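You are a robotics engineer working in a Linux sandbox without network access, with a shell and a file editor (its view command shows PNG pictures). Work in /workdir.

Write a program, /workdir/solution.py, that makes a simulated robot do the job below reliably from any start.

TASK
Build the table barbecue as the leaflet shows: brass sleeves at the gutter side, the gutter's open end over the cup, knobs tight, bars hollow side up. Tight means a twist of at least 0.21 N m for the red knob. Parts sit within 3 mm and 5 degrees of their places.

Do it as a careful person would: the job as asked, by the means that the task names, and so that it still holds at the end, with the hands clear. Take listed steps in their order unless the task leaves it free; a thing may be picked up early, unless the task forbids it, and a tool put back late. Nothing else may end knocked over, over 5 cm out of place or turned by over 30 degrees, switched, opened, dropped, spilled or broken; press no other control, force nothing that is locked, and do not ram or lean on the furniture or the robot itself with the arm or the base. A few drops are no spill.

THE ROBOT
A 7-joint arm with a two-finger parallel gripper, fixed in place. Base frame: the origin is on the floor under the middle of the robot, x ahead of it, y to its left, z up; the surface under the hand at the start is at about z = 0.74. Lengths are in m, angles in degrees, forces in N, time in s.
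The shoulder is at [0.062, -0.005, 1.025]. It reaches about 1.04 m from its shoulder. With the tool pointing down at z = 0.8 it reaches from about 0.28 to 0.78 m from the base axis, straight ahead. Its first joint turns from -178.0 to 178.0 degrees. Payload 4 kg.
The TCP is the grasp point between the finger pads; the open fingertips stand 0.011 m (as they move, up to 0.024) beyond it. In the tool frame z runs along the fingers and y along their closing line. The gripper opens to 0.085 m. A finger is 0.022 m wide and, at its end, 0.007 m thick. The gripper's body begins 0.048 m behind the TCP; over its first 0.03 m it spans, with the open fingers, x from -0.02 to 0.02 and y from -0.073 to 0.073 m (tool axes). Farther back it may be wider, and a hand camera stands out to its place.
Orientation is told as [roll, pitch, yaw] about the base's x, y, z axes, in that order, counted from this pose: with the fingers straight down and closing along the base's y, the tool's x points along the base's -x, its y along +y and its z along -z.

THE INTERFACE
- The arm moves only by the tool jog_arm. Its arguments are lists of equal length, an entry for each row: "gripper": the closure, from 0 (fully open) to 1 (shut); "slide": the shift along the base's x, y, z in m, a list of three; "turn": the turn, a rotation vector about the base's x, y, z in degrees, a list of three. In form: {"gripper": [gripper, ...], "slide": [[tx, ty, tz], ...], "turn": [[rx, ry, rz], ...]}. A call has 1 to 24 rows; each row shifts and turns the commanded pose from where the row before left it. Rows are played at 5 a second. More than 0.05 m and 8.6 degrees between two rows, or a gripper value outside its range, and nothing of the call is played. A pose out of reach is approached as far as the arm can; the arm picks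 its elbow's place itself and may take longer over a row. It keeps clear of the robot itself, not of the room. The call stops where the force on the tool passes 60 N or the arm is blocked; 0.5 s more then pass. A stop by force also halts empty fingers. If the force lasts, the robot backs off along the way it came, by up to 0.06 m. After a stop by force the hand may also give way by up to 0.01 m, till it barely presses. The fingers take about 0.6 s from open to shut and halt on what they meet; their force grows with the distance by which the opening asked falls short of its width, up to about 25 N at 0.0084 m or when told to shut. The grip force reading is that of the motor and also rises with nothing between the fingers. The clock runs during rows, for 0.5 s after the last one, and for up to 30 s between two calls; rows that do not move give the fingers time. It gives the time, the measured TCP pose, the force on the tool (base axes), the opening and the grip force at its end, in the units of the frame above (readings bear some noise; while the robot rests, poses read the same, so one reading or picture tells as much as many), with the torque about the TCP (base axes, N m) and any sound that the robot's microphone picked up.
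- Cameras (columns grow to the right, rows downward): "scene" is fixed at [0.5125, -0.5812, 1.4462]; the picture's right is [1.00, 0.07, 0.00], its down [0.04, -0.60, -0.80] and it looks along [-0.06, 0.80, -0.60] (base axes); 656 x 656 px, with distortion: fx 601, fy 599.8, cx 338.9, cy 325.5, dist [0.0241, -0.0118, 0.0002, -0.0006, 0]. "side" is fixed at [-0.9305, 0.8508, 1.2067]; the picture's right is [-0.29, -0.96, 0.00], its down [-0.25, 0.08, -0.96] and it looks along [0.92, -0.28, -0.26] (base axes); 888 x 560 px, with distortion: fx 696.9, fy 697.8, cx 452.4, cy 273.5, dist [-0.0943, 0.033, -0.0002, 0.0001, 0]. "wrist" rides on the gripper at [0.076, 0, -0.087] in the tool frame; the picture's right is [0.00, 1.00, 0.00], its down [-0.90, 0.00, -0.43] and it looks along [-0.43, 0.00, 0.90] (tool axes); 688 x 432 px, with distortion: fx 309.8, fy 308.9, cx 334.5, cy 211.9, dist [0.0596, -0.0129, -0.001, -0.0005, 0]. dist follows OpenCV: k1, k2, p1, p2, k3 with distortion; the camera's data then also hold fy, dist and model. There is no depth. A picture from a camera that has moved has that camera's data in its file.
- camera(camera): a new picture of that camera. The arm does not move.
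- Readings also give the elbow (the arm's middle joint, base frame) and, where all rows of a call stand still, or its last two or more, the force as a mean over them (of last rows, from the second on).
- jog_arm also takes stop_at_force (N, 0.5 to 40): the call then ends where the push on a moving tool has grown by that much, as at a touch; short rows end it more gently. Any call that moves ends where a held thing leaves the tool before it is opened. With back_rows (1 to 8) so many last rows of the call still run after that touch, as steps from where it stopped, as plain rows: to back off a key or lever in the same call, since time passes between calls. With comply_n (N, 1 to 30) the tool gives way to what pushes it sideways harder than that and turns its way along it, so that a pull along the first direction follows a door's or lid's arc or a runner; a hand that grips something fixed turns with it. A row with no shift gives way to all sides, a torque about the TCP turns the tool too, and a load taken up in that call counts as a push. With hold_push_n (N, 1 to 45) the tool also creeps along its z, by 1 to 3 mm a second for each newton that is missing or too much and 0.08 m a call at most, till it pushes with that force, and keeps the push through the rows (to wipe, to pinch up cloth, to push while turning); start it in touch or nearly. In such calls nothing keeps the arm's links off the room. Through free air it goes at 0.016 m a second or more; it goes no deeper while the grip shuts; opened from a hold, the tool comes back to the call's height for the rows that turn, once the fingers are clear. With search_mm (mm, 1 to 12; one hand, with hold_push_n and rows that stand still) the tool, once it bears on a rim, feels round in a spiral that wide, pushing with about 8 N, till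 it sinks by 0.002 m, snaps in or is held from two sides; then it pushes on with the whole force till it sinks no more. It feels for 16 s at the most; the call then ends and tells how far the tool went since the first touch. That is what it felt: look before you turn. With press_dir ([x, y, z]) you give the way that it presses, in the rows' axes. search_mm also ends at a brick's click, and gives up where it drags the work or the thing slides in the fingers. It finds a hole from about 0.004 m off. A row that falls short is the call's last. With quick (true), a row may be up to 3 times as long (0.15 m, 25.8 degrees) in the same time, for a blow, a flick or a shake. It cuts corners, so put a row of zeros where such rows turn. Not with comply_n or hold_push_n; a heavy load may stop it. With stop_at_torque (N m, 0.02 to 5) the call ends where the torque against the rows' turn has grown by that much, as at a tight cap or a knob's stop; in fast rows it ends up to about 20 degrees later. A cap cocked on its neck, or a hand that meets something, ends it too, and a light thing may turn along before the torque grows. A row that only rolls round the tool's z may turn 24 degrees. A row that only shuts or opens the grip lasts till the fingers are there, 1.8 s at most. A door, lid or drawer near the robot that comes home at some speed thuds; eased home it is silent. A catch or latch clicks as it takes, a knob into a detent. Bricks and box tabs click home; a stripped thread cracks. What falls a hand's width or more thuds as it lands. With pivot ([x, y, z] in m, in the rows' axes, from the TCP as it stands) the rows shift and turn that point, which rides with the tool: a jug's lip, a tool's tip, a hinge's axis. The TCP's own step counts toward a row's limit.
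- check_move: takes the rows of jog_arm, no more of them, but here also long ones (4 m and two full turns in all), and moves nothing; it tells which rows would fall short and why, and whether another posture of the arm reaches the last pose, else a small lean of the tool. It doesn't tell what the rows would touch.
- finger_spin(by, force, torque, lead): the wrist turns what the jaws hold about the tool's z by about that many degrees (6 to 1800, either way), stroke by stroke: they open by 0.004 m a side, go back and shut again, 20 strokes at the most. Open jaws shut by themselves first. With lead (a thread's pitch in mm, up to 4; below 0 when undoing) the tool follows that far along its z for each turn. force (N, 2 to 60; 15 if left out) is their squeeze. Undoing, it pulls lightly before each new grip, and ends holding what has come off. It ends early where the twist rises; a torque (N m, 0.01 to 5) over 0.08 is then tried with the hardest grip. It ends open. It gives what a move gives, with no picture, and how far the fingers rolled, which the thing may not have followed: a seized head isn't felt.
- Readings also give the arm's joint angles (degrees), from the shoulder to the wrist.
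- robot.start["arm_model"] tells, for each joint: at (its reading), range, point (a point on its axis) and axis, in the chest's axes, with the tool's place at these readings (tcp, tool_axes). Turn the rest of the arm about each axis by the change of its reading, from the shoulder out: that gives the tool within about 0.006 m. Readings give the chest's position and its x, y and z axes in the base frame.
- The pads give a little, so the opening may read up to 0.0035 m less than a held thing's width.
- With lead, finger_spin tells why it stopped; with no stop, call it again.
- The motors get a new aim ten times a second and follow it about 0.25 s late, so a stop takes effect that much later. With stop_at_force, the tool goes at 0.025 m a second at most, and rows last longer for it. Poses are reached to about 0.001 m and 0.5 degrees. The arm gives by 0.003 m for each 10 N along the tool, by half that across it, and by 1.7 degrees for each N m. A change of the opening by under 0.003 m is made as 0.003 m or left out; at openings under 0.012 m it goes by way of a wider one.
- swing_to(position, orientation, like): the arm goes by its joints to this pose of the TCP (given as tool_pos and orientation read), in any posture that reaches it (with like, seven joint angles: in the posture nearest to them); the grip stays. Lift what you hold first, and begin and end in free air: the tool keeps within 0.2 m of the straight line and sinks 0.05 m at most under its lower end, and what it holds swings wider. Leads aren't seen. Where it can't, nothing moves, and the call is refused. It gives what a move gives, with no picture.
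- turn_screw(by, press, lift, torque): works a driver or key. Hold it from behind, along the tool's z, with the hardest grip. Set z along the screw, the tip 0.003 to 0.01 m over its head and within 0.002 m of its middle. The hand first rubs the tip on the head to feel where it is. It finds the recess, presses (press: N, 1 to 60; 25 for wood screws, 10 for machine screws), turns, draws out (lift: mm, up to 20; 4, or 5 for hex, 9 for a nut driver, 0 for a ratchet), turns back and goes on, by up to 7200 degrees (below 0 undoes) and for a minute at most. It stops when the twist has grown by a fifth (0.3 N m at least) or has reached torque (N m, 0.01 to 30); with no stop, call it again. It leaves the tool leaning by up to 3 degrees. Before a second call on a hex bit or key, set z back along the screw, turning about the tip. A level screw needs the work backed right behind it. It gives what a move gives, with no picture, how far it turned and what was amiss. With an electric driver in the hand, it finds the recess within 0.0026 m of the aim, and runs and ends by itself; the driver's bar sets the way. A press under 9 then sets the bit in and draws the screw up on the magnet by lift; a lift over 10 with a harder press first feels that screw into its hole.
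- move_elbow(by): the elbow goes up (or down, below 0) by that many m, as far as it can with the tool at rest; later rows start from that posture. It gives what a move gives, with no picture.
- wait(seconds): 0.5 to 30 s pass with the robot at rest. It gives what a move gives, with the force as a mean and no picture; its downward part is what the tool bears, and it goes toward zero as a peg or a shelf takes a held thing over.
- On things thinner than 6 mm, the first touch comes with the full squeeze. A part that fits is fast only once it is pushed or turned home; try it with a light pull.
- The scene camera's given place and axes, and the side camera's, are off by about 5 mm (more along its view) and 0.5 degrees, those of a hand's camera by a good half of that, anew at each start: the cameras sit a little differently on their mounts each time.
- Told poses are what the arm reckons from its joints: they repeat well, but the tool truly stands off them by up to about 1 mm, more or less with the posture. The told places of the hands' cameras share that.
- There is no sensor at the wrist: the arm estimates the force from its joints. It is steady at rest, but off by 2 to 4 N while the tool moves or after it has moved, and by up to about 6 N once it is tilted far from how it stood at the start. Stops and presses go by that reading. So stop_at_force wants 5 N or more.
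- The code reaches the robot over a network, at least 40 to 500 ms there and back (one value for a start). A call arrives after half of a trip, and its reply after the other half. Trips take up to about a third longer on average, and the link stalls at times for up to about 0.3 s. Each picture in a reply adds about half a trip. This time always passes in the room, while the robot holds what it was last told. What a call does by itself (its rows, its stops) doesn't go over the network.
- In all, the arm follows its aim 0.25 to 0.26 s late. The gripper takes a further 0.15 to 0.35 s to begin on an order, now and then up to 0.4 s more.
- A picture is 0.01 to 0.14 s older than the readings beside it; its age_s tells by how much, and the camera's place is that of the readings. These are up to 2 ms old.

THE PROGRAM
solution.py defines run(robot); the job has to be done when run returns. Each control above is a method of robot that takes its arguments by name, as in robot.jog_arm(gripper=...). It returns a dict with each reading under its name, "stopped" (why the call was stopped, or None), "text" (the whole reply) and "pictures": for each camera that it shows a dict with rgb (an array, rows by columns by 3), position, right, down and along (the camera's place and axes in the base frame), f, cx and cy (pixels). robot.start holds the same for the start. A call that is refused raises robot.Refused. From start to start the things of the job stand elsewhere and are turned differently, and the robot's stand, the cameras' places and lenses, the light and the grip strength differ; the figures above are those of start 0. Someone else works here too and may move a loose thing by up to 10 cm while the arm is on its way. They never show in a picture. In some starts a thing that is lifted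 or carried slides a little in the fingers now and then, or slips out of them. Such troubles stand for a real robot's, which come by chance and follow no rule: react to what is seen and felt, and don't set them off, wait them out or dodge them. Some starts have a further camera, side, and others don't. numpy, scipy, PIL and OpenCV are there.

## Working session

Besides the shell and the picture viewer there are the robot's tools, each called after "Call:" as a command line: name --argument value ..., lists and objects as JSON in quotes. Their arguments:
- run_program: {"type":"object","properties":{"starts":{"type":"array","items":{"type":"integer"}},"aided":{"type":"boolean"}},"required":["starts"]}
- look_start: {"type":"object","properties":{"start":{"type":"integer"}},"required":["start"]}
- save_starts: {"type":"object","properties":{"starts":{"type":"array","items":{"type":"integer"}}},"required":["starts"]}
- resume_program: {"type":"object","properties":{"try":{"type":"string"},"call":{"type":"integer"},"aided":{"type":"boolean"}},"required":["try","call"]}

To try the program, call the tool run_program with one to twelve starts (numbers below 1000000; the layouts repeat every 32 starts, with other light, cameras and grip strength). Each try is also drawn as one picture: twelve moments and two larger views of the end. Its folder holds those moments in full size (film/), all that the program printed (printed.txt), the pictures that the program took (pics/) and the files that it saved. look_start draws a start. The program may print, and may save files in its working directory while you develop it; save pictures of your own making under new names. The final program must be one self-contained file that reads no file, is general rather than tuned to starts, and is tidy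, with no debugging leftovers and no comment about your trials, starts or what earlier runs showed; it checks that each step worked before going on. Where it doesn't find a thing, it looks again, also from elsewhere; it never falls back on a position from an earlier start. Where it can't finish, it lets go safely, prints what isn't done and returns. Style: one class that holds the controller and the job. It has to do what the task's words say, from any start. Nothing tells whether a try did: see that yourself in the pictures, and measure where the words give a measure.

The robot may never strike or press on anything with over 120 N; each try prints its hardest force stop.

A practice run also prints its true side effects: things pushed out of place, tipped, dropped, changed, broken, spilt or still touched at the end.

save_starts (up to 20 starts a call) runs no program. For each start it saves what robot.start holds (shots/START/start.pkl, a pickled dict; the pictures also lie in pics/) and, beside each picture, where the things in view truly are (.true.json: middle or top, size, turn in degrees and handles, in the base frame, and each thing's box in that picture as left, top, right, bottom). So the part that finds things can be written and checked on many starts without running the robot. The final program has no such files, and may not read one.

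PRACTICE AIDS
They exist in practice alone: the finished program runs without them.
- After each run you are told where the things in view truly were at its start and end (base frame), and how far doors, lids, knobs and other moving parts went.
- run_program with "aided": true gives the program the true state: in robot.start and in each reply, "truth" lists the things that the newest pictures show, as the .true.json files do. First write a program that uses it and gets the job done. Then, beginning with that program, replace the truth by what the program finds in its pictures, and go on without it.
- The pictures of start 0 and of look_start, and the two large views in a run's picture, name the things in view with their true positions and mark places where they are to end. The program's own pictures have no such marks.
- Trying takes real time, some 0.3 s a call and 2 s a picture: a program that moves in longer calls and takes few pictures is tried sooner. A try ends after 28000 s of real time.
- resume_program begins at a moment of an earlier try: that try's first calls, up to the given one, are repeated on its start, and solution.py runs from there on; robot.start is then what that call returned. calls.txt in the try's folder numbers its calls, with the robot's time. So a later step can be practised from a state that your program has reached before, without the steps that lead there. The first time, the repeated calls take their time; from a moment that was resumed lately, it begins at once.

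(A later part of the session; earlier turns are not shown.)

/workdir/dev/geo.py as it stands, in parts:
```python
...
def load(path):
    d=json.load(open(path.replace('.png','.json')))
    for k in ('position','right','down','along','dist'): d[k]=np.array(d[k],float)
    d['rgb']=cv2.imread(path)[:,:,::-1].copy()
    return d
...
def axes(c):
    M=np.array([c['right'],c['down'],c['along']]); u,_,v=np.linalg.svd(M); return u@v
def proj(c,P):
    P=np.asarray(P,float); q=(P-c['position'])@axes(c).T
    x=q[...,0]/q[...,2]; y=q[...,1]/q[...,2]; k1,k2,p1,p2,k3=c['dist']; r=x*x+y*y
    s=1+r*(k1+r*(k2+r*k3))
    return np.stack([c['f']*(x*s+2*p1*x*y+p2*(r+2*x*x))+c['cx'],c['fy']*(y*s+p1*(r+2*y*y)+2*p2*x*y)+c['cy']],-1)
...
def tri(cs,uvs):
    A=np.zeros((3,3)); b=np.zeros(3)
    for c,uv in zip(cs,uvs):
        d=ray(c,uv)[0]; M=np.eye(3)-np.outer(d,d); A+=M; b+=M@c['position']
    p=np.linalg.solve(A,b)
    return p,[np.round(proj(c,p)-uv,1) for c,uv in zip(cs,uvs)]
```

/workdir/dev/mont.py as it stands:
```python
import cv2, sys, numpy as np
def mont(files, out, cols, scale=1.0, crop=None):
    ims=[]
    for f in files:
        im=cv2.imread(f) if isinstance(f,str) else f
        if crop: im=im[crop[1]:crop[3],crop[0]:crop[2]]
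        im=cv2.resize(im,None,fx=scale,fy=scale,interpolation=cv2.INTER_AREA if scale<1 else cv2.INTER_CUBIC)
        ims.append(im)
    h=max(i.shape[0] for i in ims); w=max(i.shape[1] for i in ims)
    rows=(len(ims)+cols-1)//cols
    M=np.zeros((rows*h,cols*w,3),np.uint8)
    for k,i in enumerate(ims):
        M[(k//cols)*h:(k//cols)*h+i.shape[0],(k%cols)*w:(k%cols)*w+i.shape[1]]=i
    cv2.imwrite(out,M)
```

Call:
run_program --starts '[0]'

```text
start 0: the program ran to its end; ended at 121 s after 84 calls; force stops 0; side effects: none; picture: runs/005_start0/film.png
truly, at the start (base frame, m): firebrick middle [0.531, 0.184, 0.751], turned 42.0 degrees; firebrick middle [0.628, 0.124, 0.751], turned 54.0 degrees; fat cup middle [0.767, 0.257, 0.757], turned 20.0 degrees; fat gutter middle [0.304, 0.382, 0.75], turned -45.0 degrees; notched rail middle [0.773, 0.02, 0.748], turned -125.0 degrees; short brass sleeve middle [0.165, 0.404, 0.751], turned 41.0 degrees; short brass sleeve middle [0.267, 0.338, 0.751], turned 5.0 degrees; notched rail middle [0.716, 0.076, 0.748], turned 42.0 degrees; long black sleeve middle [0.288, 0.25, 0.756], turned -8.0 degrees; long black sleeve middle [0.447, 0.29, 0.756], turned -81.0 degrees; grill bar middle [0.216, 0.524, 0.751], turned -45.0 degrees; grill bar middle [0.198, 0.569, 0.751], turned -46.0 degrees; grill bar middle [0.167, 0.61, 0.751], turned -48.0 degrees; grill bar middle [0.119, 0.638, 0.751], turned -43.0 degrees; grill bar middle [0.103, 0.719, 0.751], turned -53.0 degrees; grill bar middle [0.041, 0.784, 0.751], turned 134.0 degrees
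truly, at the end (base frame, m): firebrick middle [0.531, 0.184, 0.751], turned 42.0 degrees; firebrick middle [0.628, 0.124, 0.751], turned 54.0 degrees; fat cup middle [0.767, 0.257, 0.757], turned 20.0 degrees; fat gutter middle [0.304, 0.382, 0.75], turned -45.0 degrees; notched rail middle [0.773, 0.02, 0.748], turned -125.0 degrees; short brass sleeve middle [0.165, 0.404, 0.751], turned 41.0 degrees; short brass sleeve middle [0.267, 0.338, 0.751], turned 5.0 degrees; notched rail middle [0.716, 0.076, 0.748], turned 42.0 degrees; long black sleeve middle [0.288, 0.25, 0.756], turned -8.0 degrees; long black sleeve middle [0.447, 0.29, 0.756], turned -81.0 degrees; grill bar middle [0.216, 0.524, 0.751], turned -45.0 degrees; grill bar middle [0.198, 0.569, 0.751], turned -46.0 degrees; grill bar middle [0.167, 0.61, 0.751], turned -48.0 degrees; grill bar middle [0.119, 0.638, 0.751], turned -43.0 degrees; grill bar middle [0.103, 0.719, 0.751], turned -53.0 degrees; grill bar middle [0.041, 0.784, 0.751], turned 134.0 degrees
1] [95.2, 71.6, -36.7, 1.3, 36.3, 107.2, 33.9]
22 bar side [-0.024  0.751  0.843] [-0.0063, 0.6947, 0.9467] [0.5, -0.1, -49.6] [94.6, 70.7, -36.6, 4.3, 36.3, 105.6, 33.2]
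23 bar side [0.053 0.828 0.843] [-0.0061, 0.6955, 0.9457] [0.5, 0.0, -49.6] [94.6, 70.9, -36.5, 4.1, 36.1, 105.6, 33.4]
24 gutter [0.304 0.382 0.95 ] [0.304, 0.3814, 0.9504] [-0.1, -0.3, -45.2] [26.1, 33.5, -49.8, 92.0, 27.4, 67.6, 52.8]
25 gutter [0.409 0.277 0.81 ] [0.4093, 0.2761, 0.8097] [0.1, 9.9, -44.9] [2.2, 47.9, -47.4, 102.2, 32.7, 47.0, 72.7]
26 gutter [0.254 0.432 0.81 ] [0.2543, 0.4327, 0.8094] [0.0, 9.7, -45.1] [33.0, 46.3, -42.6, 101.5, 31.2, 41.6, 46.7]
27 knob [0.354 0.258 0.806] [0.3534, 0.258, 0.8067] [0.0, 0.4, -45.0] [13.3, 39.2, -40.1, 114.7, 38.5, 40.1, 57.2]
28 knob [0.382 0.198 0.828] [0.3824, 0.1985, 0.8282] [0.0, -29.7, -44.9] [38.5, 35.8, -22.8, 118.9, 57.0, 52.8, 30.9]
29 rail [0.7  0.1  0.95] [0.7, 0.1002, 0.9498] [-0.2, 0.2, -45.1] [-1.2, 56.5, -35.0, 39.7, 28.5, 89.6, 114.7]
30 rail [ 0.665 -0.027  0.806] [0.6652, -0.0271, 0.8065] [0.2, 14.9, -47.9] [-20.4, 67.3, -39.2, 48.8, 24.7, 81.7, 125.6]
31 rail [0.625 0.018 0.836] [0.6252, 0.0186, 0.8356] [-0.2, -25.1, -48.1] [6.2, 41.7, -11.6, 95.1, 47.9, 42.1, 81.7]
32 rail [0.705 0.088 0.836] [0.7048, 0.0873, 0.836] [0.2, -25.3, -48.2] [11.2, 51.7, -14.0, 73.0, 43.8, 54.0, 86.9]
33 cup [0.74  0.257 0.9  ] [0.7362, 0.2446, 0.8958] [-0.4, -1.7, -12.2] [20.1, 75.7, -30.7, 1.6, 31.9, 101.7, 147.1]
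34 cup [0.765 0.257 0.839] [0.7648, 0.2582, 0.838] [-0.2, -20.1, -10.2] [15.4, 63.0, -27.4, 48.6, 42.3, 60.1, 126.4]
35 base [0.457 0.474 0.97 ] [0.4588, 0.4728, 0.9697] [0.3, -0.1, -45.2] [39.3, 49.2, -28.4, 49.4, 21.3, 85.1, 74.2]
36 base [0.407 0.424 0.9  ] [0.4058, 0.425, 0.9011] [-0.2, 0.1, -44.7] [35.1, 43.0, -29.3, 76.1, 21.2, 66.5, 69.0]
37 base [0.492 0.339 0.9  ] [0.492, 0.3392, 0.8987] [0.1, 0.1, -45.1] [22.2, 43.1, -29.5, 76.4, 21.5, 65.9, 81.2]
38 base [0.457 0.474 0.97 ] [0.4582, 0.4728, 0.9704] [0.0, 0.1, -135.0] [46.8, 46.9, -7.9, 49.5, 5.9, 83.8, -7.8]
39 base [0.407 0.424 0.89 ] [0.4059, 0.4253, 0.8898] [0.1, -0.1, -134.9] [46.1, 40.6, -8.4, 77.5, 6.2, 62.5, -10.3]
40 base [0.457 0.474 0.97 ] [0.4566, 0.4736, 0.9708] [-0.3, -0.1, 134.9] [55.0, 46.3, 13.0, 50.7, -9.5, 83.6, -90.0]
41 base [0.407 0.424 0.9  ] [0.4071, 0.4236, 0.9001] [0.1, 0.2, 135.0] [57.7, 39.5, 12.7, 77.5, -8.7, 64.1, -89.0]
42 base [0.492 0.339 0.9  ] [0.4926, 0.3393, 0.8997] [0.3, -0.4, 135.0] [44.7, 40.0, 12.5, 76.6, -9.2, 64.8, -76.0]
```

```bash
cd /workdir; head -22 runs/005_start0/printed.txt | cut -c1-150; cat > dev/leaf.py <<'E'
import sys; sys.path.insert(0,'dev')
from geo import *
fs=sorted(glob.glob('runs/005_start0/pics/*wrist.png'))
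BL=np.array([0.4822,0.7287,0.7419]);BR=np.array([0.7651,0.4180,0.7433]);TL=np.array([0.586,0.8194,1.0041])
ex=(BR-BL)/np.linalg.norm(BR-BL); ey=TL-BL; ey-=ex*(ey@ex); ey/=np.linalg.norm(ey)
def rect(c,u0,u1,v0,v1,s=1e-4):
    U,V=np.meshgrid(np.arange(u0,u1,s),np.arange(v1,v0,-s))
    uv=proj(c,BL+U[...,None]*ex+V[...,None]*ey).astype(np.float32)
    return cv2.remap(c['rgb'],uv[...,0],uv[...,1],cv2.INTER_LANCZOS4)
def avg(ids,*box):
    ims=[rect(load(fs[i]),*box).astype(np.float32) for i in ids]
    g=lambda i: cv2.cvtColor(i,cv2.COLOR_RGB2GRAY)
    out=[ims[0]]
    for im in ims[1:]:
        W=np.eye(3,dtype=np.float32)
        _,W=cv2.findTransformECC(g(ims[0]),g(im),W,cv2.MOTION_HOMOGRAPHY,(3,100,1e-6),None,5)
        out.append(cv2.warpPerspective(im,W,im.shape[1::-1],flags=cv2.INTER_CUBIC|cv2.WARP_INVERSE_MAP,borderMode=cv2.BORDER_REPLICATE))
    m=np.mean(out,0); m=m+1.0*(m-cv2.GaussianBlur(m,(0,0),5))
    return np.clip(m,0,255).astype(np.uint8)[:,:,::-1]
if __name__=='__main__':
    cv2.imwrite('v/a.png',avg([3,4,5,6,7],0.29,0.40,0.008,0.088))
    cv2.imwrite('v/b.png',avg([8,9],0.14,0.255,0.008,0.092))
E
python3 dev/leaf.py
```

```text
1  [0.421 0.438 1.05 ] [0.4216, 0.4385, 1.0502] [-0.1, 0.1, 42.0] [37.0, 40.6, -32.7, 52.0, 20.7, 92.1, 159.8]
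2  [0.492 0.509 1.   ] [0.4921, 0.5088, 0.9992] [0.1, -49.9, 41.9] [38.2, 29.2, -22.2, 101.9, 91.1, 19.0, 86.9]
3 leaf [0.751 0.495 0.872] [0.7509, 0.4941, 0.8719] [0.2, -50.0, 41.8] [15.4, 64.7, -41.0, 65.9, 81.4, 18.4, 131.5]
4 leaf [0.748 0.498 0.873] [0.7482, 0.4978, 0.8728] [0.1, -50.1, 41.9] [16.0, 64.4, -40.4, 66.0, 81.8, 18.3, 130.4]
5 leaf [0.746 0.501 0.874] [0.7458, 0.5006, 0.8755] [0.0, -50.1, 42.0] [16.4, 64.1, -40.2, 66.1, 81.9, 18.5, 129.9]
6 leaf [0.744 0.504 0.875] [0.7436, 0.5047, 0.8738] [0.1, -50.1, 41.9] [17.0, 64.2, -39.8, 66.0, 82.1, 18.5, 129.2]
7 leaf [0.741 0.507 0.877] [0.7417, 0.5077, 0.8772] [-0.5, -49.8, 42.4] [17.4, 64.1, -40.3, 65.6, 81.3, 19.7, 130.2]
8 leaf [0.649 0.606 0.871] [0.6487, 0.6068, 0.8711] [0.2, -50.1, 42.0] [32.5, 61.8, -32.4, 67.7, 92.0, 22.7, 106.2]
9 leaf [0.647 0.61  0.873] [0.6472, 0.6091, 0.8736] [0.2, -50.2, 42.0] [32.8, 61.7, -32.5, 67.5, 91.7, 23.0, 106.5]
10 leaf [0.556 0.709 0.871] [0.5552, 0.7095, 0.8697] [-0.4, -49.8, 42.3] [46.6, 65.4, -33.4, 58.9, 89.1, 33.5, 104.6]
11 leaf [0.553 0.712 0.872] [0.5532, 0.7126, 0.8728] [-0.3, -49.8, 42.2] [46.9, 65.4, -33.6, 58.4, 88.4, 33.9, 105.2]
12 leaf [0.817 0.536 1.019] [0.8174, 0.5357, 1.0197] [0.2, -50.1, 41.8] [24.1, 71.2, -66.4, 23.0, 64.5, 48.5, 175.7]
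13 leaf [0.815 0.539 1.02 ] [0.8152, 0.5389, 1.019] [0.2, -50.1, 41.8] [24.3, 71.2, -66.1, 23.3, 64.7, 48.3, 175.0]
14  [0.421 0.438 1.   ] [0.4213, 0.4386, 1.0002] [-0.1, -0.2, 41.8] [25.1, 51.7, -67.0, 59.8, 46.5, 92.6, 143.9]
15 bar [0.103 0.719 0.97 ] [0.1398, 0.6858, 0.9723] [0.3, -0.1, 37.7] [83.2, 70.0, -53.8, 1.1, 53.4, 109.0, 133.5]
16 bar far end [0.214 0.803 0.81 ] [0.1414, 0.6879, 0.9684] [0.8, 0.1, 37.7] [82.9, 70.4, -54.0, 1.1, 53.1, 108.5, 133.7]
17 bar near end [0.054 0.682 0.81 ] [0.0546, 0.6824, 0.8098] [-0.2, 9.6, 36.7] [79.5, 78.7, -58.6, 21.8, 48.5, 94.3, 118.4]
18 bar near end on [-0.008  0.636  0.838] [-0.0085, 0.6351, 0.8378] [0.1, -34.6, 37.1] [90.2, 58.8, -42.8, 77.6, 77.7, 72.5, 62.0]
19 bar [0.216 0.524 0.95 ] [0.2168, 0.5239, 0.9503] [-0.1, 0.1, 0.0] [46.2, 48.9, -58.7, 71.2, 40.5, 80.9, 78.8]
20 bar [0.216 0.524 0.95 ] [0.2153, 0.5238, 0.9498] [-0.2, -0.1, -100.0] [55.1, 41.3, -35.3, 71.8, 23.1, 74.1, -9.8]
21 bar side [-0.03   0.713  0.95 ] [-0.007, 0.6946, 0.9488] [0.0, 0.2, -50.1] [95.2, 71.6, -36.7, 1.3, 36.3, 107.2, 33.9]
22 bar side [-0.024  0.751  0.843] [-0.0063, 0.6947, 0.9467] [0.5, -0.1, -49.6] [94.6, 70.7, -36.6, 4.3, 36.3, 105.6, 33.2]
```

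View /workdir/v/a.png

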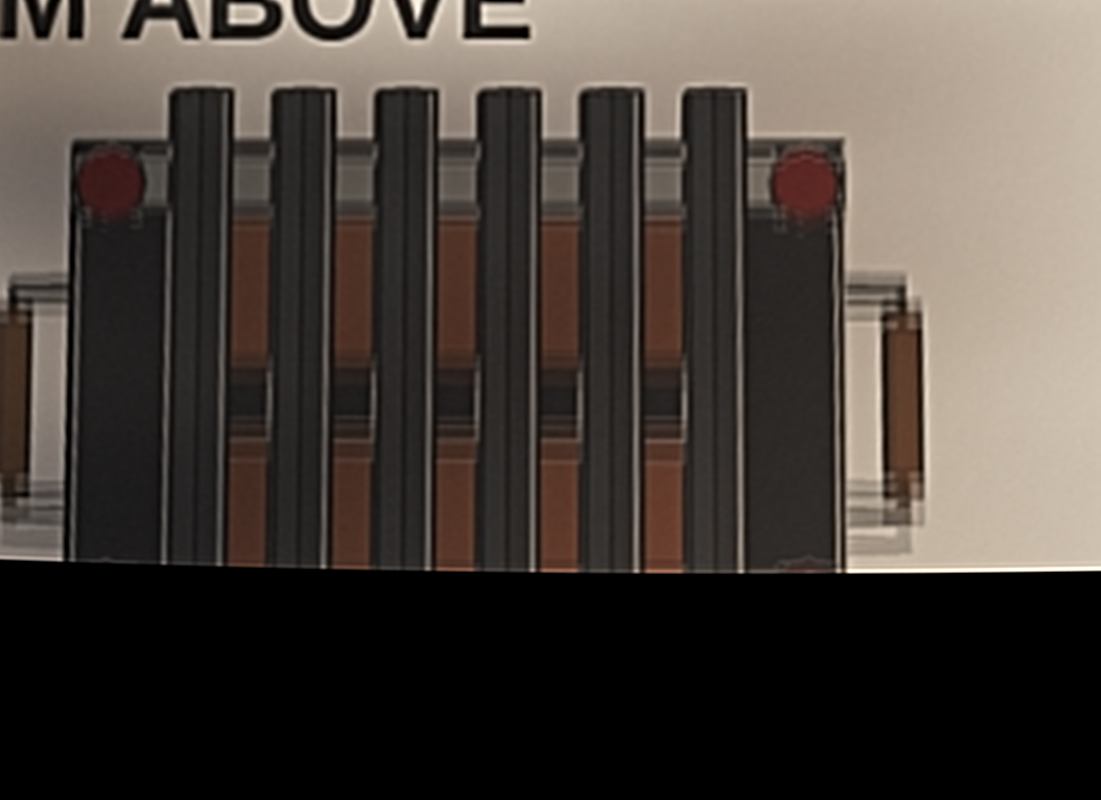

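View /workdir/v/b.png

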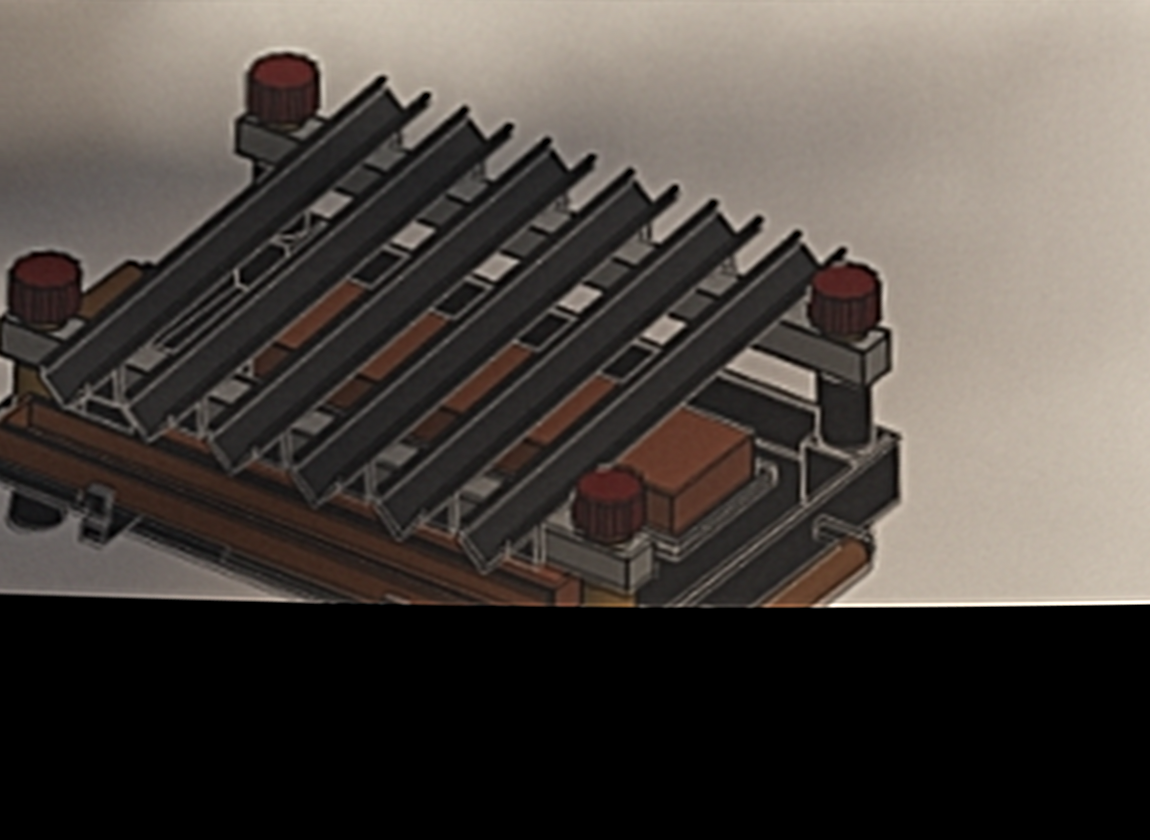

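```bash
cd /workdir; python3 -c "
import sys,glob; sys.path.insert(0,'dev')
from mont import *
fs=sorted(glob.glob('runs/005_start0/pics/*wrist.png'))
import cv2
ims=[cv2.rotate(cv2.imread(f),cv2.ROTATE_180) for f in fs]
mont([ims[i] for i in (17,18,19,20,24,25,26,27,28,30,31,34)],'v/a.png',3,0.95)
"
```

```text
(no output)
```

View /workdir/v/a.png

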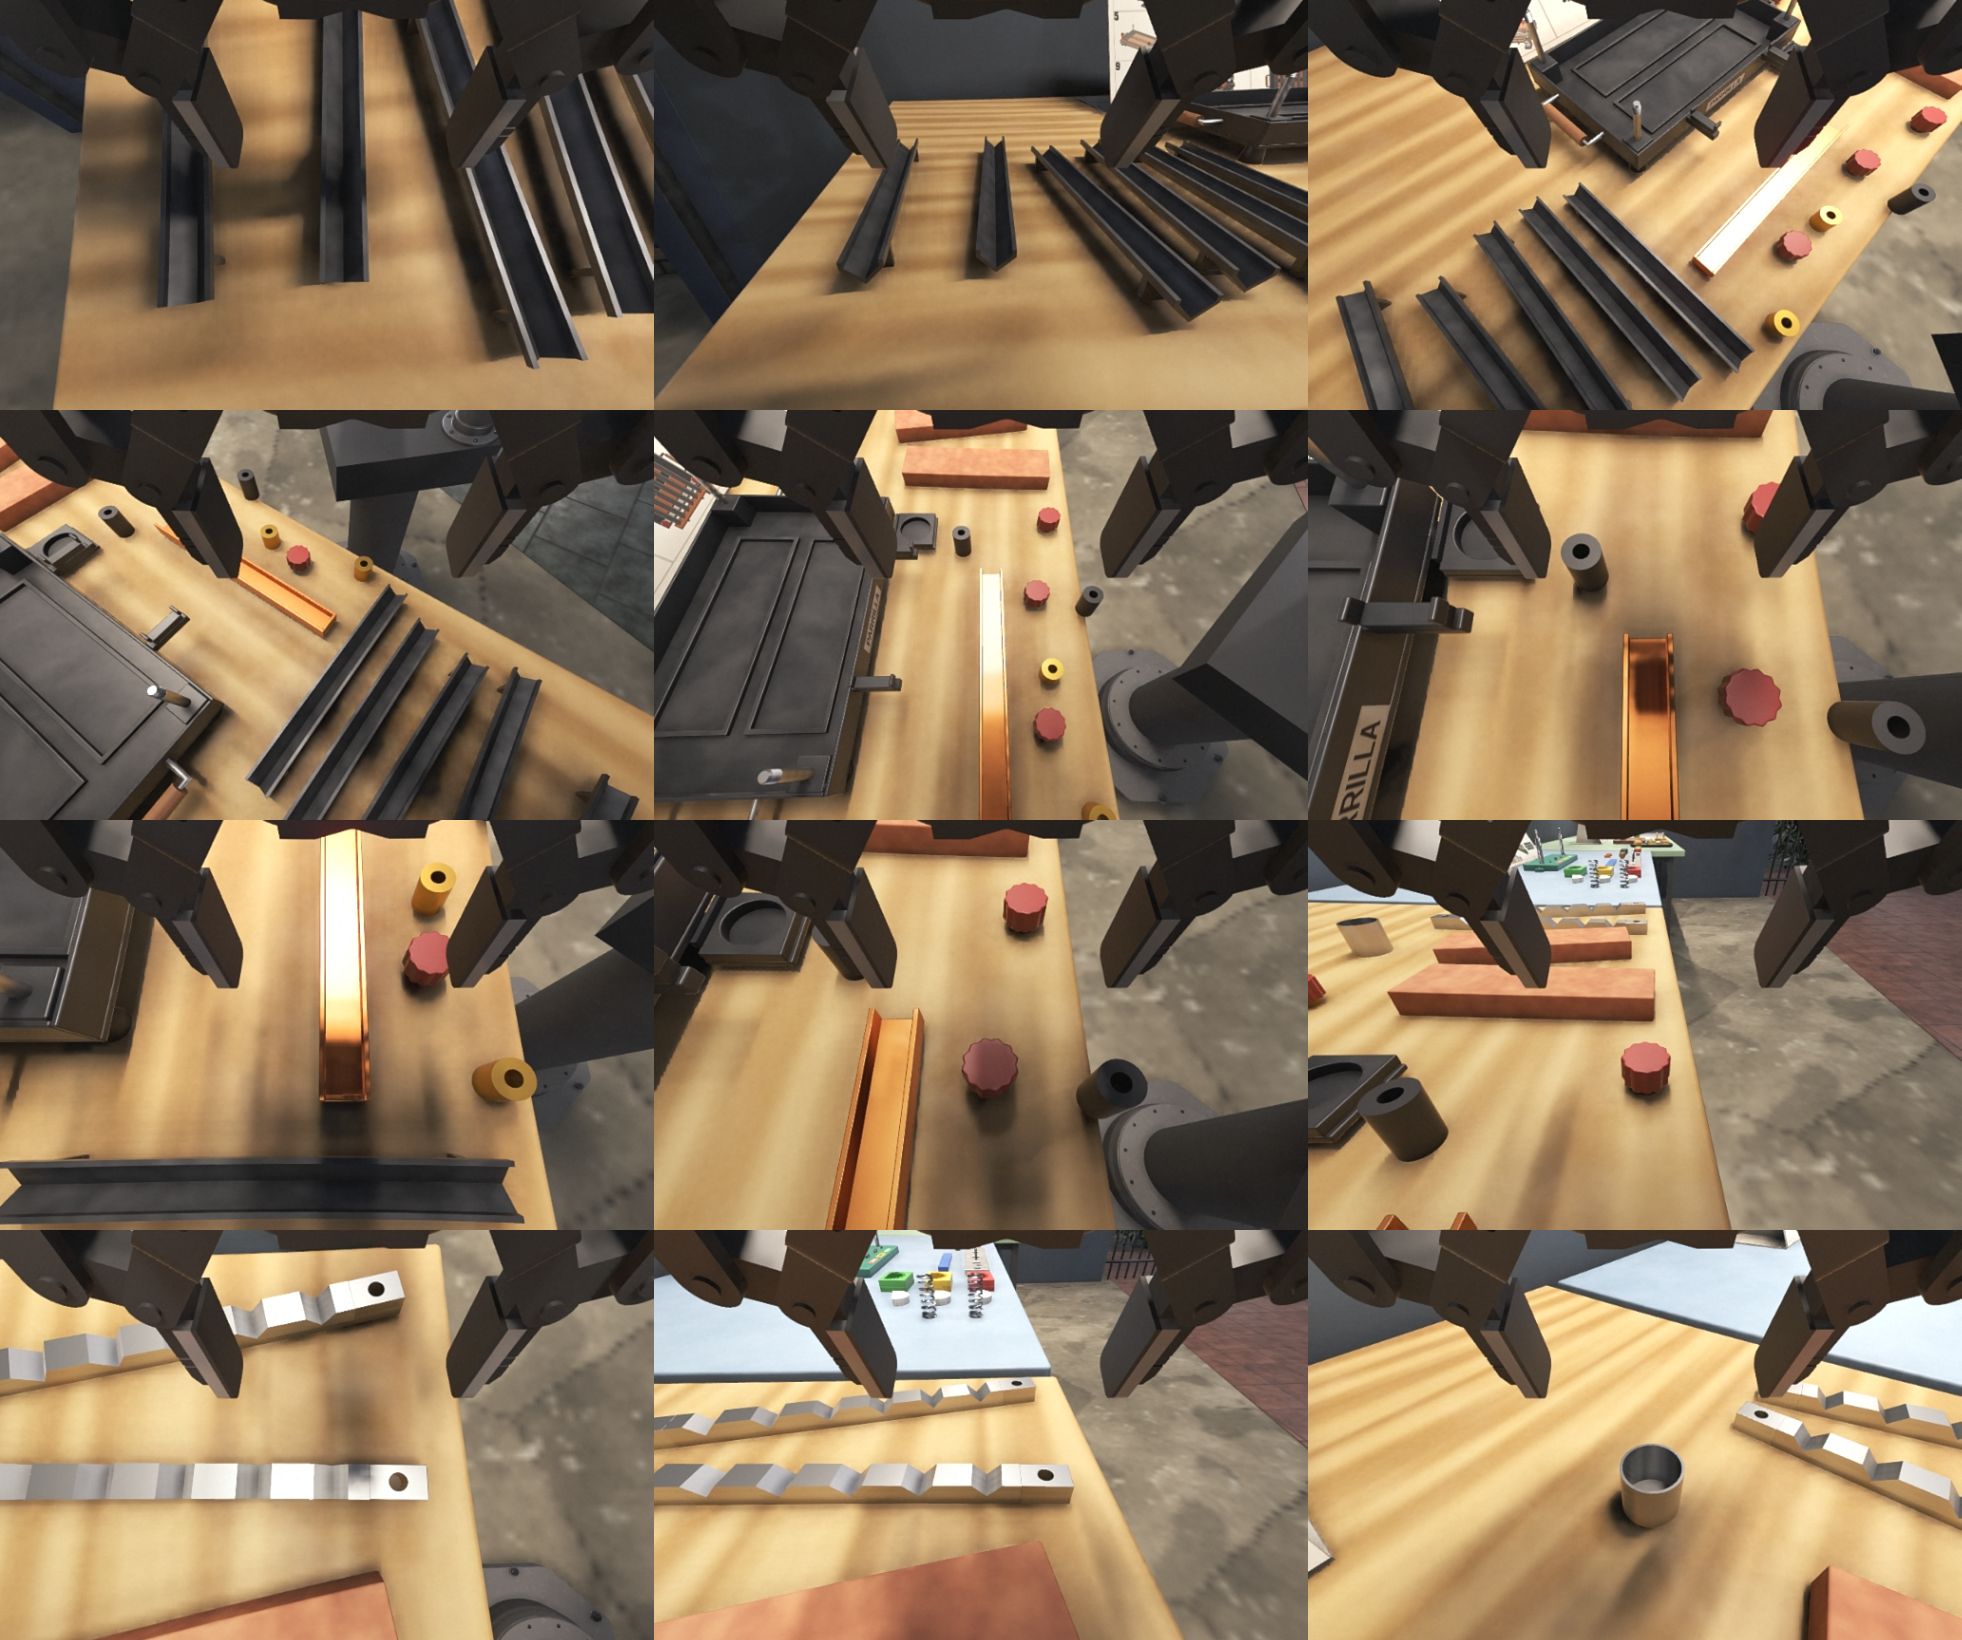

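```bash
cd /workdir; python3 - <<'E'
import sys; sys.path.insert(0,'dev')
from geo import *
P=lambda n: load(f'runs/004_start0/pics/{n:03d}_wrist.png')
def m(x,y,s): return np.array([687-((x+.5)/s-.5),431-((y+.5)/s-.5)])
ids=[17,19,22,24,26,29,31,33]; ida=[2,4,7,9,12,14]
def B(x,y):
    c=int(x//857.5); r=int(y//539); return P(ids[r*2+c]),m(x-c*857.5,y-r*539,1.247)
def A(x,y):
    c=int(x//963); r=int(y//605); return P(ida[r*2+c]),m(x-c*963,y-r*605,1.4)
def T(*o):
    p,e=tri([a for a,b in o],[b for a,b in o]); return p,np.abs(e).max()
pts=dict(
 FRc=T(B(1621,347),B(541,770),B(1676,770),B(731,1797),B(1375,1800)),
 FLc=T(B(1041,347),B(998,770),B(414,1329),B(1275,1259)),
 FRbot=T(B(533,800),B(1636,803),B(712,1832),B(1371,1835)),
 FRp=T(B(1667,284),B(529,661),B(1357,1697)),
 FLp=T(B(1012,283),B(948,660),B(444,1240),B(1301,1155)),
 BRp=T(B(783,191),A(1478,1106),A(516,1537)),
 BLp=T(A(344,1114),A(1280,1531),A(1161,430)),
 BRc=T(B(730,229),A(1503,1150),A(545,1623)),
 BRblock=T(B(682,262),A(1451,1205),A(485,1668)),
 BRblockbot=T(B(676,275),A(486,1702)),
 frameFR=T(B(716,514),B(1503,321),B(445,760),A(637,396)),
 frameBR=T(B(660,270),B(444,573),A(446,1690),A(621,251)),
 frameFL=T(B(327,512),B(1147,321),B(492,1317),A(392,394)),
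 frameFRb=T(B(682,386),B(1483,224),B(443,660),A(626,323)),
 pocketFR=T(B(1627,456),B(552,898),B(1676,901),B(763,1897),B(1393,1898)),
 pocketFL=T(B(1522,456),B(447,897),B(1558,901),B(681,1897),B(1305,1897)),
 pocketBR=T(B(1592,366),B(542,810),B(1638,809),B(717,1846),B(1378,1846)),
 brR_lip=T(B(1488,421),B(356,837),B(1522,841),B(1233,1817)),
 brR_back=T(B(1467,350),B(362,767),B(1502,770),B(1235,1784)),
 brL_lip=T(B(1182,420),B(1160,840),B(596,1393),B(333,1815),B(1421,1272)),
 brL_back=T(B(1190,350),B(1170,768),B(581,1330),B(340,1783),B(1419,1243)),
 brR_end=T(B(1478,431),B(360,863),B(1506,864),B(1232,1853)),
 brL_end=T(B(1185,430),B(1168,863),B(586,1412),B(1429,1311)),
)
c=np.mean([pts[k][0] for k in ('FRp','FLp','BRp','BLp')],0); c[2]=0.74
ex=pts['FRp'][0]+pts['BRp'][0]-pts['FLp'][0]-pts['BLp'][0]; ex[2]=0; ex/=np.linalg.norm(ex); ey=np.cross([0,0,1],ex)
print(c,np.degrees(np.arctan2(ex[1],ex[0])))
for k,(p,e) in pts.items(): print(k,np.round(1000*np.array([ex,ey,[0,0,1]])@(p-c),1),e)
E
```

```text
[0.49743766 0.49132202 0.74      ] -45.03849401188111
FRc [149.3 -93.5  45.5] 2.6
FLc [-149.5  -93.7   45.1] 1.4
FRbot [149.4 -97.   22.8] 2.1
FRp [134.2 -80.6  96.7] 1.5
FLp [-134.6  -81.1   96.6] 1.8
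BRp [134.7  80.6 105.8] 1.7
BLp [-134.3   81.1  105.3] 1.7
BRc [149.6  91.5  49.3] 2.2
BRblock [122.8  73.9  37.2] 3.9
BRblockbot [123.2  68.1  25.2] 0.7
frameFR [106.2 -73.8  25. ] 1.7
frameBR [107.1  67.2  33.2] 2.6
frameFL [-105.6  -73.3   22.7] 1.9
frameFRb [104.9  -8.1  29.4] 0.7
pocketFR [ 155.8 -143.6   14.7] 1.5
pocketFL [ 106.8 -144.7   15.2] 9.1
pocketBR [155.9 -97.2  13.8] 3.3
brR_lip [  70.9 -130.9   56.8] 2.2
brR_back [ 69.3 -98.9  56.8] 3.8
brL_lip [ -70.  -130.5   57.3] 9.1
brL_back [-69.8 -99.7  57.7] 2.2
brR_end [  70.6 -135.5   40.5] 1.7
brL_end [ -69.7 -135.7   41.3] 1.5
```

```bash
mkdir -p /workdir/src; cd /workdir; cat > src/10_shapes.py <<'E'
    # ------------------------------------------------------------------ shapes

    @staticmethod
    def pose(position=(0, 0, 0), yaw=0.0, turn=None):
        """A 4 x 4 pose from a position and either a yaw (rad) or a rotation matrix."""
        T = np.eye(4)
        T[:3, :3] = Rot.from_euler('z', yaw).as_matrix() if turn is None else turn
        T[:3, 3] = position
        return T

    @staticmethod
    def apply(T, points):
        return np.asarray(points, float) @ T[:3, :3].T + T[:3, 3]

    @staticmethod
    def yaw_of(T):
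        return math.atan2(T[1, 0], T[0, 0])

    @staticmethod
    def angle_between(A, B):
        """The angle (degrees) between the rotations of two poses."""
        return math.degrees(Rot.from_matrix(A[:3, :3] @ B[:3, :3].T).magnitude())

    @staticmethod
    def prism(axis, outline, start, end):
        """A convex outline (mm, in the two other axes) drawn out along an axis."""
        outline = np.array(outline, float)
        ends = [np.insert(outline, axis, a, axis=1) * MM for a in (start, end)]
        edges = list(zip(*ends))
        for ring in ends:
            edges += zip(ring, np.roll(ring, 1, axis=0))
        corners = np.vstack(ends)
        planes = np.unique(ConvexHull(corners).equations.round(7), axis=0)
        return Obj(corners=corners, planes=planes, edges=edges, rod=None)

    def box(self, x0, x1, y0, y1, z0, z1):
        return self.prism(2, [(x0, y0), (x1, y0), (x1, y1), (x0, y1)], z0, z1)

    def rod(self, x, y, radius, z0, z1):
        """An upright cylinder (mm)."""
        a = np.arange(20) * math.pi / 10
        solid = self.prism(2, np.c_[x + radius * np.cos(a), y + radius * np.sin(a)], z0, z1)
        solid.edges, solid.rod = [], np.array([x, y, radius, z0, z1]) * MM
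        return solid

    def shape(self, solids, rings=(), step=3.0):
        """Samples the creases and rims of a union of solids; rings (x, y, radius, z) are hole rims."""
        rods = [s.rod for s in solids if s.rod is not None]
        points, tangents, lines = [], [], []
        for a, b in (edge for s in solids for edge in s.edges):
            length = np.linalg.norm(b - a)
            n = max(1, round(length / (step * MM)))
            points.append(a + np.outer((np.arange(n) + 0.5) / n, b - a))
            tangents.append(np.tile((b - a) / length, (n, 1)))
        circles = [(x, y, r, z) for x, y, r, z0, z1 in rods for z in (z0, z1)]
        for x, y, r, z in circles + [np.array(ring) * MM for ring in rings]:
            n = max(16, round(2 * math.pi * r / (step * MM)))
            a = np.arange(n) * 2 * math.pi / n
            points.append(np.c_[x + r * np.cos(a), y + r * np.sin(a), np.full(n, z)])
            tangents.append(np.c_[-np.sin(a), np.cos(a), np.zeros(n)])
        lines = np.concatenate([np.full(len(p), i) for i, p in enumerate(points)])
        points, tangents = np.vstack(points), np.vstack(tangents)
        keep = self.is_crease(solids, points, tangents) | (lines > lines.max() - len(circles) - len(rings))
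        corners = np.vstack([s.corners for s in solids])
        return Obj(solids=solids, rods=rods, step=step * MM, points=points[keep], tangents=tangents[keep],
                   lines=lines[keep], low=corners.min(0), high=corners.max(0))

    @staticmethod
    def is_crease(solids, points, tangents):
        """False for samples that lie inside the union or on a flat joint of two solids."""
        u = np.cross(tangents, [0.31, 0.57, 0.76])
        u /= np.linalg.norm(u, axis=1, keepdims=True)
        a = np.arange(24) * math.pi / 12
        around = points[:, None] + 0.3 * MM * (u[:, None] * np.cos(a)[:, None]
                                               + np.cross(tangents, u)[:, None] * np.sin(a)[:, None])
        inside = np.zeros(around.shape[:2], bool)
        for s in solids:
            inside |= (around @ s.planes[:, :3].T + s.planes[:, 3]).max(-1) < 1e-6
        count = inside.sum(1)
        return (count < 11) | ((count > 13) & (count < 22))

    @staticmethod
    def hidden(solids, points, eye):
        """True where a solid lies between a point and the eye (all in one frame)."""
        out = np.zeros(len(points), bool)
        rays = eye - points
        first = 0.3 * MM / np.linalg.norm(rays, axis=1)
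        for s in solids:
            height = points @ s.planes[:, :3].T + s.planes[:, 3] + 0.15 * MM
            slope = rays @ s.planes[:, :3].T
            slope[np.abs(slope) < 1e-12] = 1e-12
            t = -height / slope
            enter = np.maximum(np.where(slope < 0, t, 0).max(1), first)
            out |= enter < np.where(slope > 0, t, 1).min(1)
        return out

    def contour(self, shape, eye):
        """The edge samples of a shape that an eye (in the shape's frame) sees, with the rods' flanks."""
        points, tangents, lines = [shape.points], [shape.tangents], [shape.lines]
        for x, y, r, z0, z1 in shape.rods:
            way = math.atan2(eye[1] - y, eye[0] - x)
            far = math.hypot(eye[0] - x, eye[1] - y)
            if far > 1.2 * r:
                z = np.arange(z0 + shape.step / 2, z1, shape.step)
                for a in (way - math.acos(r / far), way + math.acos(r / far)):
                    points.append(np.c_[np.full((len(z), 2), (x + r * math.cos(a), y + r * math.sin(a))), z])
                    tangents.append(np.tile(UP, (len(z), 1)))
                    lines.append(np.full(len(z), -1))
        points, tangents, lines = np.vstack(points), np.vstack(tangents), np.concatenate(lines)
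        seen = ~self.hidden(shape.solids, points, eye)
        return points[seen], tangents[seen], lines[seen]

E
cat > src/20_camera.py <<'E'
    # ------------------------------------------------------------------ pictures

    def view_of(self, picture, width=None):
        """Prepares a picture for measuring; width is the grip's opening, given for the wrist camera."""
        u, _, vt = np.linalg.svd(np.array([picture[k] for k in ('right', 'down', 'along')], float).T)
        rgb = np.asarray(picture['rgb'], np.float32)
        smooth = cv2.GaussianBlur(rgb, (0, 0), 0.7)
        told = self.pose(picture['position'], turn=u @ vt)
        return Obj(rgb=smooth, told=told, width=width, shift=np.eye(4),
                   tool=None if width is None else told @ np.linalg.inv(self.mount),
                   focal=np.array([picture['f'], picture.get('fy', picture['f'])]),
                   centre=np.array([picture['cx'], picture['cy']]),
                   dist=np.array(picture.get('dist', np.zeros(5)), float),
                   dx=cv2.Sobel(smooth, -1, 1, 0, ksize=1, scale=0.5),
                   dy=cv2.Sobel(smooth, -1, 0, 1, ksize=1, scale=0.5))

    def eye(self, view):
        """The camera's pose, with the measured error of its mount."""
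        return view.told @ (view.shift if view.tool is None else self.mount_error)

    def project(self, view, points):
        """Pixels of points of the base frame; those behind or far beside the camera get -1000."""
        eye = self.eye(view)
        q = (points - eye[:3, 3]) @ eye[:3, :3]
        depth = np.maximum(q[..., 2], 1e-4)
        x, y = q[..., 0] / depth, q[..., 1] / depth
        k1, k2, p1, p2, k3 = view.dist
        r = x * x + y * y
        s = 1 + r * (k1 + r * (k2 + r * k3))
        uv = np.stack([x * s + 2 * p1 * x * y + p2 * (r + 2 * x * x),
                       y * s + p1 * (r + 2 * y * y) + 2 * p2 * x * y], -1) * view.focal + view.centre
        uv[r > 2.0] = -1000
        return uv

    @staticmethod
    def sample(image, uv, how=cv2.INTER_LINEAR):
        """Values of an image at pixels given as rows x columns x 2."""
        return cv2.remap(image, uv.astype(np.float32), None, how, borderMode=cv2.BORDER_CONSTANT)

    @staticmethod
    def in_frame(view, uv, margin=4):
        h, w = view.rgb.shape[:2]
        return (uv[..., 0] > margin) & (uv[..., 0] < w - 1 - margin) & (uv[..., 1] > margin) & (uv[..., 1] < h - 1 - margin)

    def visible_edges(self, view, shape, T, others=()):
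        """The edge samples of a shape at pose T that a view shows, with their pixels and normals."""
        eye = self.eye(view)[:3, 3]
        local, tangents, lines = self.contour(shape, self.apply(np.linalg.inv(T), eye))
        points = self.apply(T, local)
        uv = self.project(view, points)
        keep = self.in_frame(view, uv)
        if view.tool is not None:
            others = list(others) + [(self.hand_shape(view.width), view.tool)]
        for other, place in others:
            back = np.linalg.inv(place)
            keep[keep] = ~self.hidden(other.solids, self.apply(back, points[keep]), self.apply(back, eye))
        along = self.project(view, points + MM * tangents @ T[:3, :3].T) - uv
        size = np.linalg.norm(along, axis=1)
        keep &= size > 0.3 * MM * view.focal[0] / np.linalg.norm(points - eye, axis=1)
        along = along[keep] / size[keep, None]
        return Obj(view=view, local=local[keep], tangents=tangents[keep], lines=lines[keep], uv=uv[keep],
                   normal=np.c_[-along[:, 1], along[:, 0]])

    def match_edges(self, edges, reach):
        """Looks across each expected edge for the picture's edge: its offset (px) and its weight."""
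        view, normal = edges.view, edges.normal
        if not len(normal):
            edges.offset = edges.weight = np.zeros(0)
            return edges
        steps = np.arange(-reach - 0.5, reach + 0.51, 0.5)
        uv = edges.uv[:, None] + normal[:, None] * steps[:, None]
        dx, dy = (self.sample(g, uv, cv2.INTER_CUBIC) for g in (view.dx, view.dy))
        nx, ny = normal[:, 0, None, None], normal[:, 1, None, None]
        across = np.linalg.norm(dx * nx + dy * ny, axis=2)
        along = np.linalg.norm(dy * nx - dx * ny, axis=2)
        contrast = across / (self.sample(view.rgb, uv).mean(2) + 40)
        mid = np.s_[:, 1:-1]
        peak = (across[mid] >= across[:, :-2]) & (across[mid] > across[:, 2:]) & (across[mid] > 1.6 * along[mid])
        weight = peak * np.clip((contrast[mid] - 0.02) / 0.06, 0, 1)
        best = (weight * contrast[mid] ** 0.5 * np.exp(-(steps[1:-1] / reach) ** 2)).argmax(1)
        rows = np.arange(len(best))
        a, b, c = (across[rows, best + k] for k in range(3))
        edges.offset = steps[best + 1] + 0.25 * np.clip((c - a) / np.maximum(2 * b - a - c, 1e-6), -1, 1)
        edges.weight = weight[rows, best]
        return edges

    def edge_slopes(self, edges, points):
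        """How many pixels across its edge a sample moves for each metre along the base axes."""
        eye = self.eye(edges.view)
        q = (points - eye[:3, 3]) @ eye[:3, :3]
        n = edges.normal * edges.view.focal / q[:, 2:]
        return np.c_[n, -(n * q[:, :2]).sum(1) / q[:, 2]] @ eye[:3, :3].T

    def nudge(self, twist):
        return self.pose(twist[:3], turn=Rot.from_rotvec(twist[3:]).as_matrix())

    def fit(self, shape, T, views, free, others=(), reaches=(5, 3, 2, 1.5), mount=False):
        """Moves a shape onto the edges in the views.

        free gives how far it may shift (m) and turn (rad) along its own axes. With mount, the error
        of the wrist camera's mount is fitted too. Returns the pose and the share of edges found.
        """
        spread = np.r_[np.maximum(free, 1e-7), np.array(MOUNT_SPREAD) if mount else np.full(6, 1e-7)]
        moved = np.zeros(12)
        for reach in reaches:
            found = [self.match_edges(self.visible_edges(v, shape, T, others), reach) for v in views]
            for scale in (0.6, 0.4, 0.3):
                H, g = np.diag(spread ** -2.0), -moved / spread ** 2
                for e in found:
                    points, eye = self.apply(T, e.local), self.eye(e.view)
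                    miss = e.offset + ((e.uv - self.project(e.view, points)) * e.normal).sum(1)
                    slope = self.edge_slopes(e, points)
                    J = np.c_[slope @ T[:3, :3], np.cross(points - T[:3, 3], slope) @ T[:3, :3],
                              -slope @ eye[:3, :3], -np.cross(points - eye[:3, 3], slope) @ eye[:3, :3]]
                    w = e.weight / (1 + (miss / (scale * reach)) ** 2) ** 2
                    H += J.T @ (J * w[:, None])
                    g += J.T @ (w * miss)
                step = np.linalg.solve(H, g)
                moved += step
                T = T @ self.nudge(step[:6])
                if mount:
                    self.mount_error = self.mount_error @ self.nudge(step[6:])
        found = [self.match_edges(self.visible_edges(v, shape, T, others), 1.5) for v in views]
        hits = np.concatenate([e.weight * (np.abs(e.offset) < 1.0) for e in found])
        return Obj(pose=T, seen=len(hits), share=hits.mean() if len(hits) else 0.0, edges=found,
                   doubt=np.sqrt(np.diag(np.linalg.inv(H))[:6]))

E
cat > src/00_head.py <<'E'
"""Builds the table barbecue as its leaflet shows."""
import math
from types import SimpleNamespace as Obj

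import cv2
import numpy as np
from scipy.spatial import ConvexHull
from scipy.spatial.transform import Rotation as Rot

MM = 0.001
DEG = math.pi / 180
UP = np.array([0.0, 0.0, 1.0])
TABLE = 0.74
MOUNT_SPREAD = (3 * MM,) * 3 + (0.4 * DEG,) * 3


class Barbecue:
    """The controller and the job."""

E
cat > src/15_models.py <<'E'
    def make_shapes(self):
        box, rod, prism = self.box, self.rod, self.prism
        base = [box(-150, 150, -95, 95, 20, 24)]
        for s in (-1, 1):
            base += [box(-150, 150, 92 * s, 95 * s, 24, 47), box(147 * s, 150 * s, -95, 95, 24, 47)]
            for t in (-1, 1):
                base += [box(123 * s, 147 * s, 68 * t, 92 * t, 24, 44),
                         rod(135 * s, 80 * t, 4, 44, 97 if t < 0 else 107),
                         box(101 * s, 105 * s, 6 * t, 70 * t, 24, 28)]
            base += [box(-105, 105, 6 * s, 10 * s, 24, 28), box(-105, 105, 66 * s, 70 * s, 24, 28)]
            base += [box(64 * s, 76 * s, -135, -95, 40, 50), box(64 * s, 76 * s, -131, -128, 50, 57),
                     box(64 * s, 76 * s, -100, -97, 50, 57)]
        base += [box(107, 156, -144, -97, 5, 15)]
        self.shapes = {'base': self.shape(base, [(131, -120, 18, 15)], 4.0)}

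    def hand_shape(self, width):
        key = round(width / MM)
        if key not in self.hands:
            w = key / 2
            tip = 24 - 13 * (key / 85) ** 2
            solids = [self.box(-38, 38, -45, 45, -100, -48)]
            for s in (-1, 1):
                solids += [self.box(-11, 11, w * s, (w + 8) * s, tip - 38, tip),
                           self.prism(0, [(w * s, tip - 38), ((w + 8) * s, tip - 10), ((w + 22) * s, tip - 38), (80 * s, -60), (80 * s, -100), (15 * s, -100)], -20, 20)]
            self.hands[key] = Obj(solids=solids)
        return self.hands[key]

E
cat > dev/build.py <<'E'
import glob,sys,os
def source(upto=99):
    return ''.join(open(f).read() for f in sorted(glob.glob('/workdir/src/*.py')) if int(os.path.basename(f)[:2])<=upto)
def module(upto=99):
    import types
    m=types.ModuleType('sol'); open('/tmp/sol_dev.py','w').write(source(upto)); exec(compile(source(upto),'/tmp/sol_dev.py','exec'),m.__dict__); return m
E
cat > dev/vis.py <<'E'
import sys; sys.path.insert(0,'/workdir/dev')
from geo import *
from mont import mont
import build
S=build.module(); MM=1e-3; DEG=np.pi/180
def bare():
    b=S.Barbecue.__new__(S.Barbecue); b.hands={}; b.mount_error=np.eye(4)
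    c,s=0.90255,0.43058
    b.mount=b.pose([0.0756,0.0005,-0.0865],turn=np.array([[0,1,0],[-c,0,-s],[-s,0,c]]).T)
    b.make_shapes(); return b
def wv(b,path,width=0.085): 
    v=b.view_of(load(path),width if 'wrist' in path else None); v.path=path; return v
def draw(b,v,items,scale=2,crop=None,others=(),rot=True):
    im=cv2.resize(cv2.imread(v.path),None,fx=scale,fy=scale,interpolation=cv2.INTER_CUBIC)
    im=(255*(im/255.)**0.8).astype(np.uint8)
    for shape,T in items:
        e=b.match_edges(b.visible_edges(v,shape,T,others),1.5)
        for uv,w,o in zip(e.uv,e.weight,e.offset):
            col=(0,255,0) if w>0.3 and abs(o)<1 else (255,0,255)
            cv2.circle(im,tuple(np.round(((uv+.5)*scale-.5)*16).astype(int).tolist()),14,col,-1,cv2.LINE_AA,4)
    if crop is not None: im=im[int(crop[1]*scale):int(crop[3]*scale),int(crop[0]*scale):int(crop[2]*scale)]
    return cv2.rotate(im,cv2.ROTATE_180) if rot and v.tool is not None else im
def lines_report(b,shape,T,views,reach=3,others=(),minn=8):
    acc={}
    for v in views:
        e=b.match_edges(b.visible_edges(v,shape,T,others),reach)
        if not len(e.uv): continue
        sl=b.edge_slopes(e,b.apply(T,e.local))@T[:3,:3]
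        for i in np.unique(e.lines):
            k=(e.lines==i)&(e.weight>0.3)
            if k.any(): acc.setdefault(i,[]).append((sl[k],e.offset[k],e.weight[k]))
    for i,L in sorted(acc.items()):
        if i<0: continue
        J,r,w=[np.concatenate(x) for x in zip(*L)]
        if len(r)<minn: continue
        p=shape.points[shape.lines==i]; t=shape.tangents[shape.lines==i]; J=J*MM
        ring=np.abs(t@t[0]).min()<0.9
        x=np.zeros(3)
        for it in range(10):
            ww=w/(1+((r-J@x)/0.6)**2); x=np.linalg.solve(J.T@(J*ww[:,None])+np.eye(3)*0.5,J.T@(ww*r))
        sd=np.sqrt(np.diag(np.linalg.inv(J.T@(J*ww[:,None])+np.eye(3)*0.5)))
        m=p.mean(0)/MM
        print('%3d'%i,'ring' if ring else 'xyz'[np.abs(t[0]).argmax()],np.round(m,1),'->',' '.join('%.1f'%a if s<0.5 else '-' for a,s in zip(m+x,sd)),'n',len(r),'r %.2f'%np.median(np.abs(r-J@x)))
E
cat > dev/t1.py <<'E'
from vis import *
b=bare()
f5=sorted(glob.glob('runs/005_start0/pics/*wrist.png')); f4=sorted(glob.glob('runs/004_start0/pics/*wrist.png'))
views=[wv(b,f) for f in f4[1:]+[f5[i] for i in (1,14,19,20,24,25,35,36,37,38,39,40,41,42)]]
T=b.pose([0.4974,0.4913,0.74],-45*DEG)
r=b.fit(b.shapes['base'],T,views,[.01,.01,0,0,0,.05],reaches=(8,8,6,5,4,3,2,2),mount=True)
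print(r.share,r.pose[:3,3],b.yaw_of(r.pose)/DEG,b.mount_error[:3,3]/MM,Rot.from_matrix(b.mount_error[:3,:3]).as_rotvec(degrees=True))
pickle.dump((r.pose,b.mount_error),open('v/cal0.pkl','wb'))
mont([draw(b,views[i],[(b.shapes['base'],r.pose)],1.4) for i in (7,8,22,24)],'v/a.png',2)
E
python3 dev/t1.py
```

```text
0.5891835520038277 [0.49577145 0.4953561  0.74      ] -44.98545669190077 [ 3.70169618  2.21449518 -0.49436545] [0.00822856 0.11040412 0.11189339]
```

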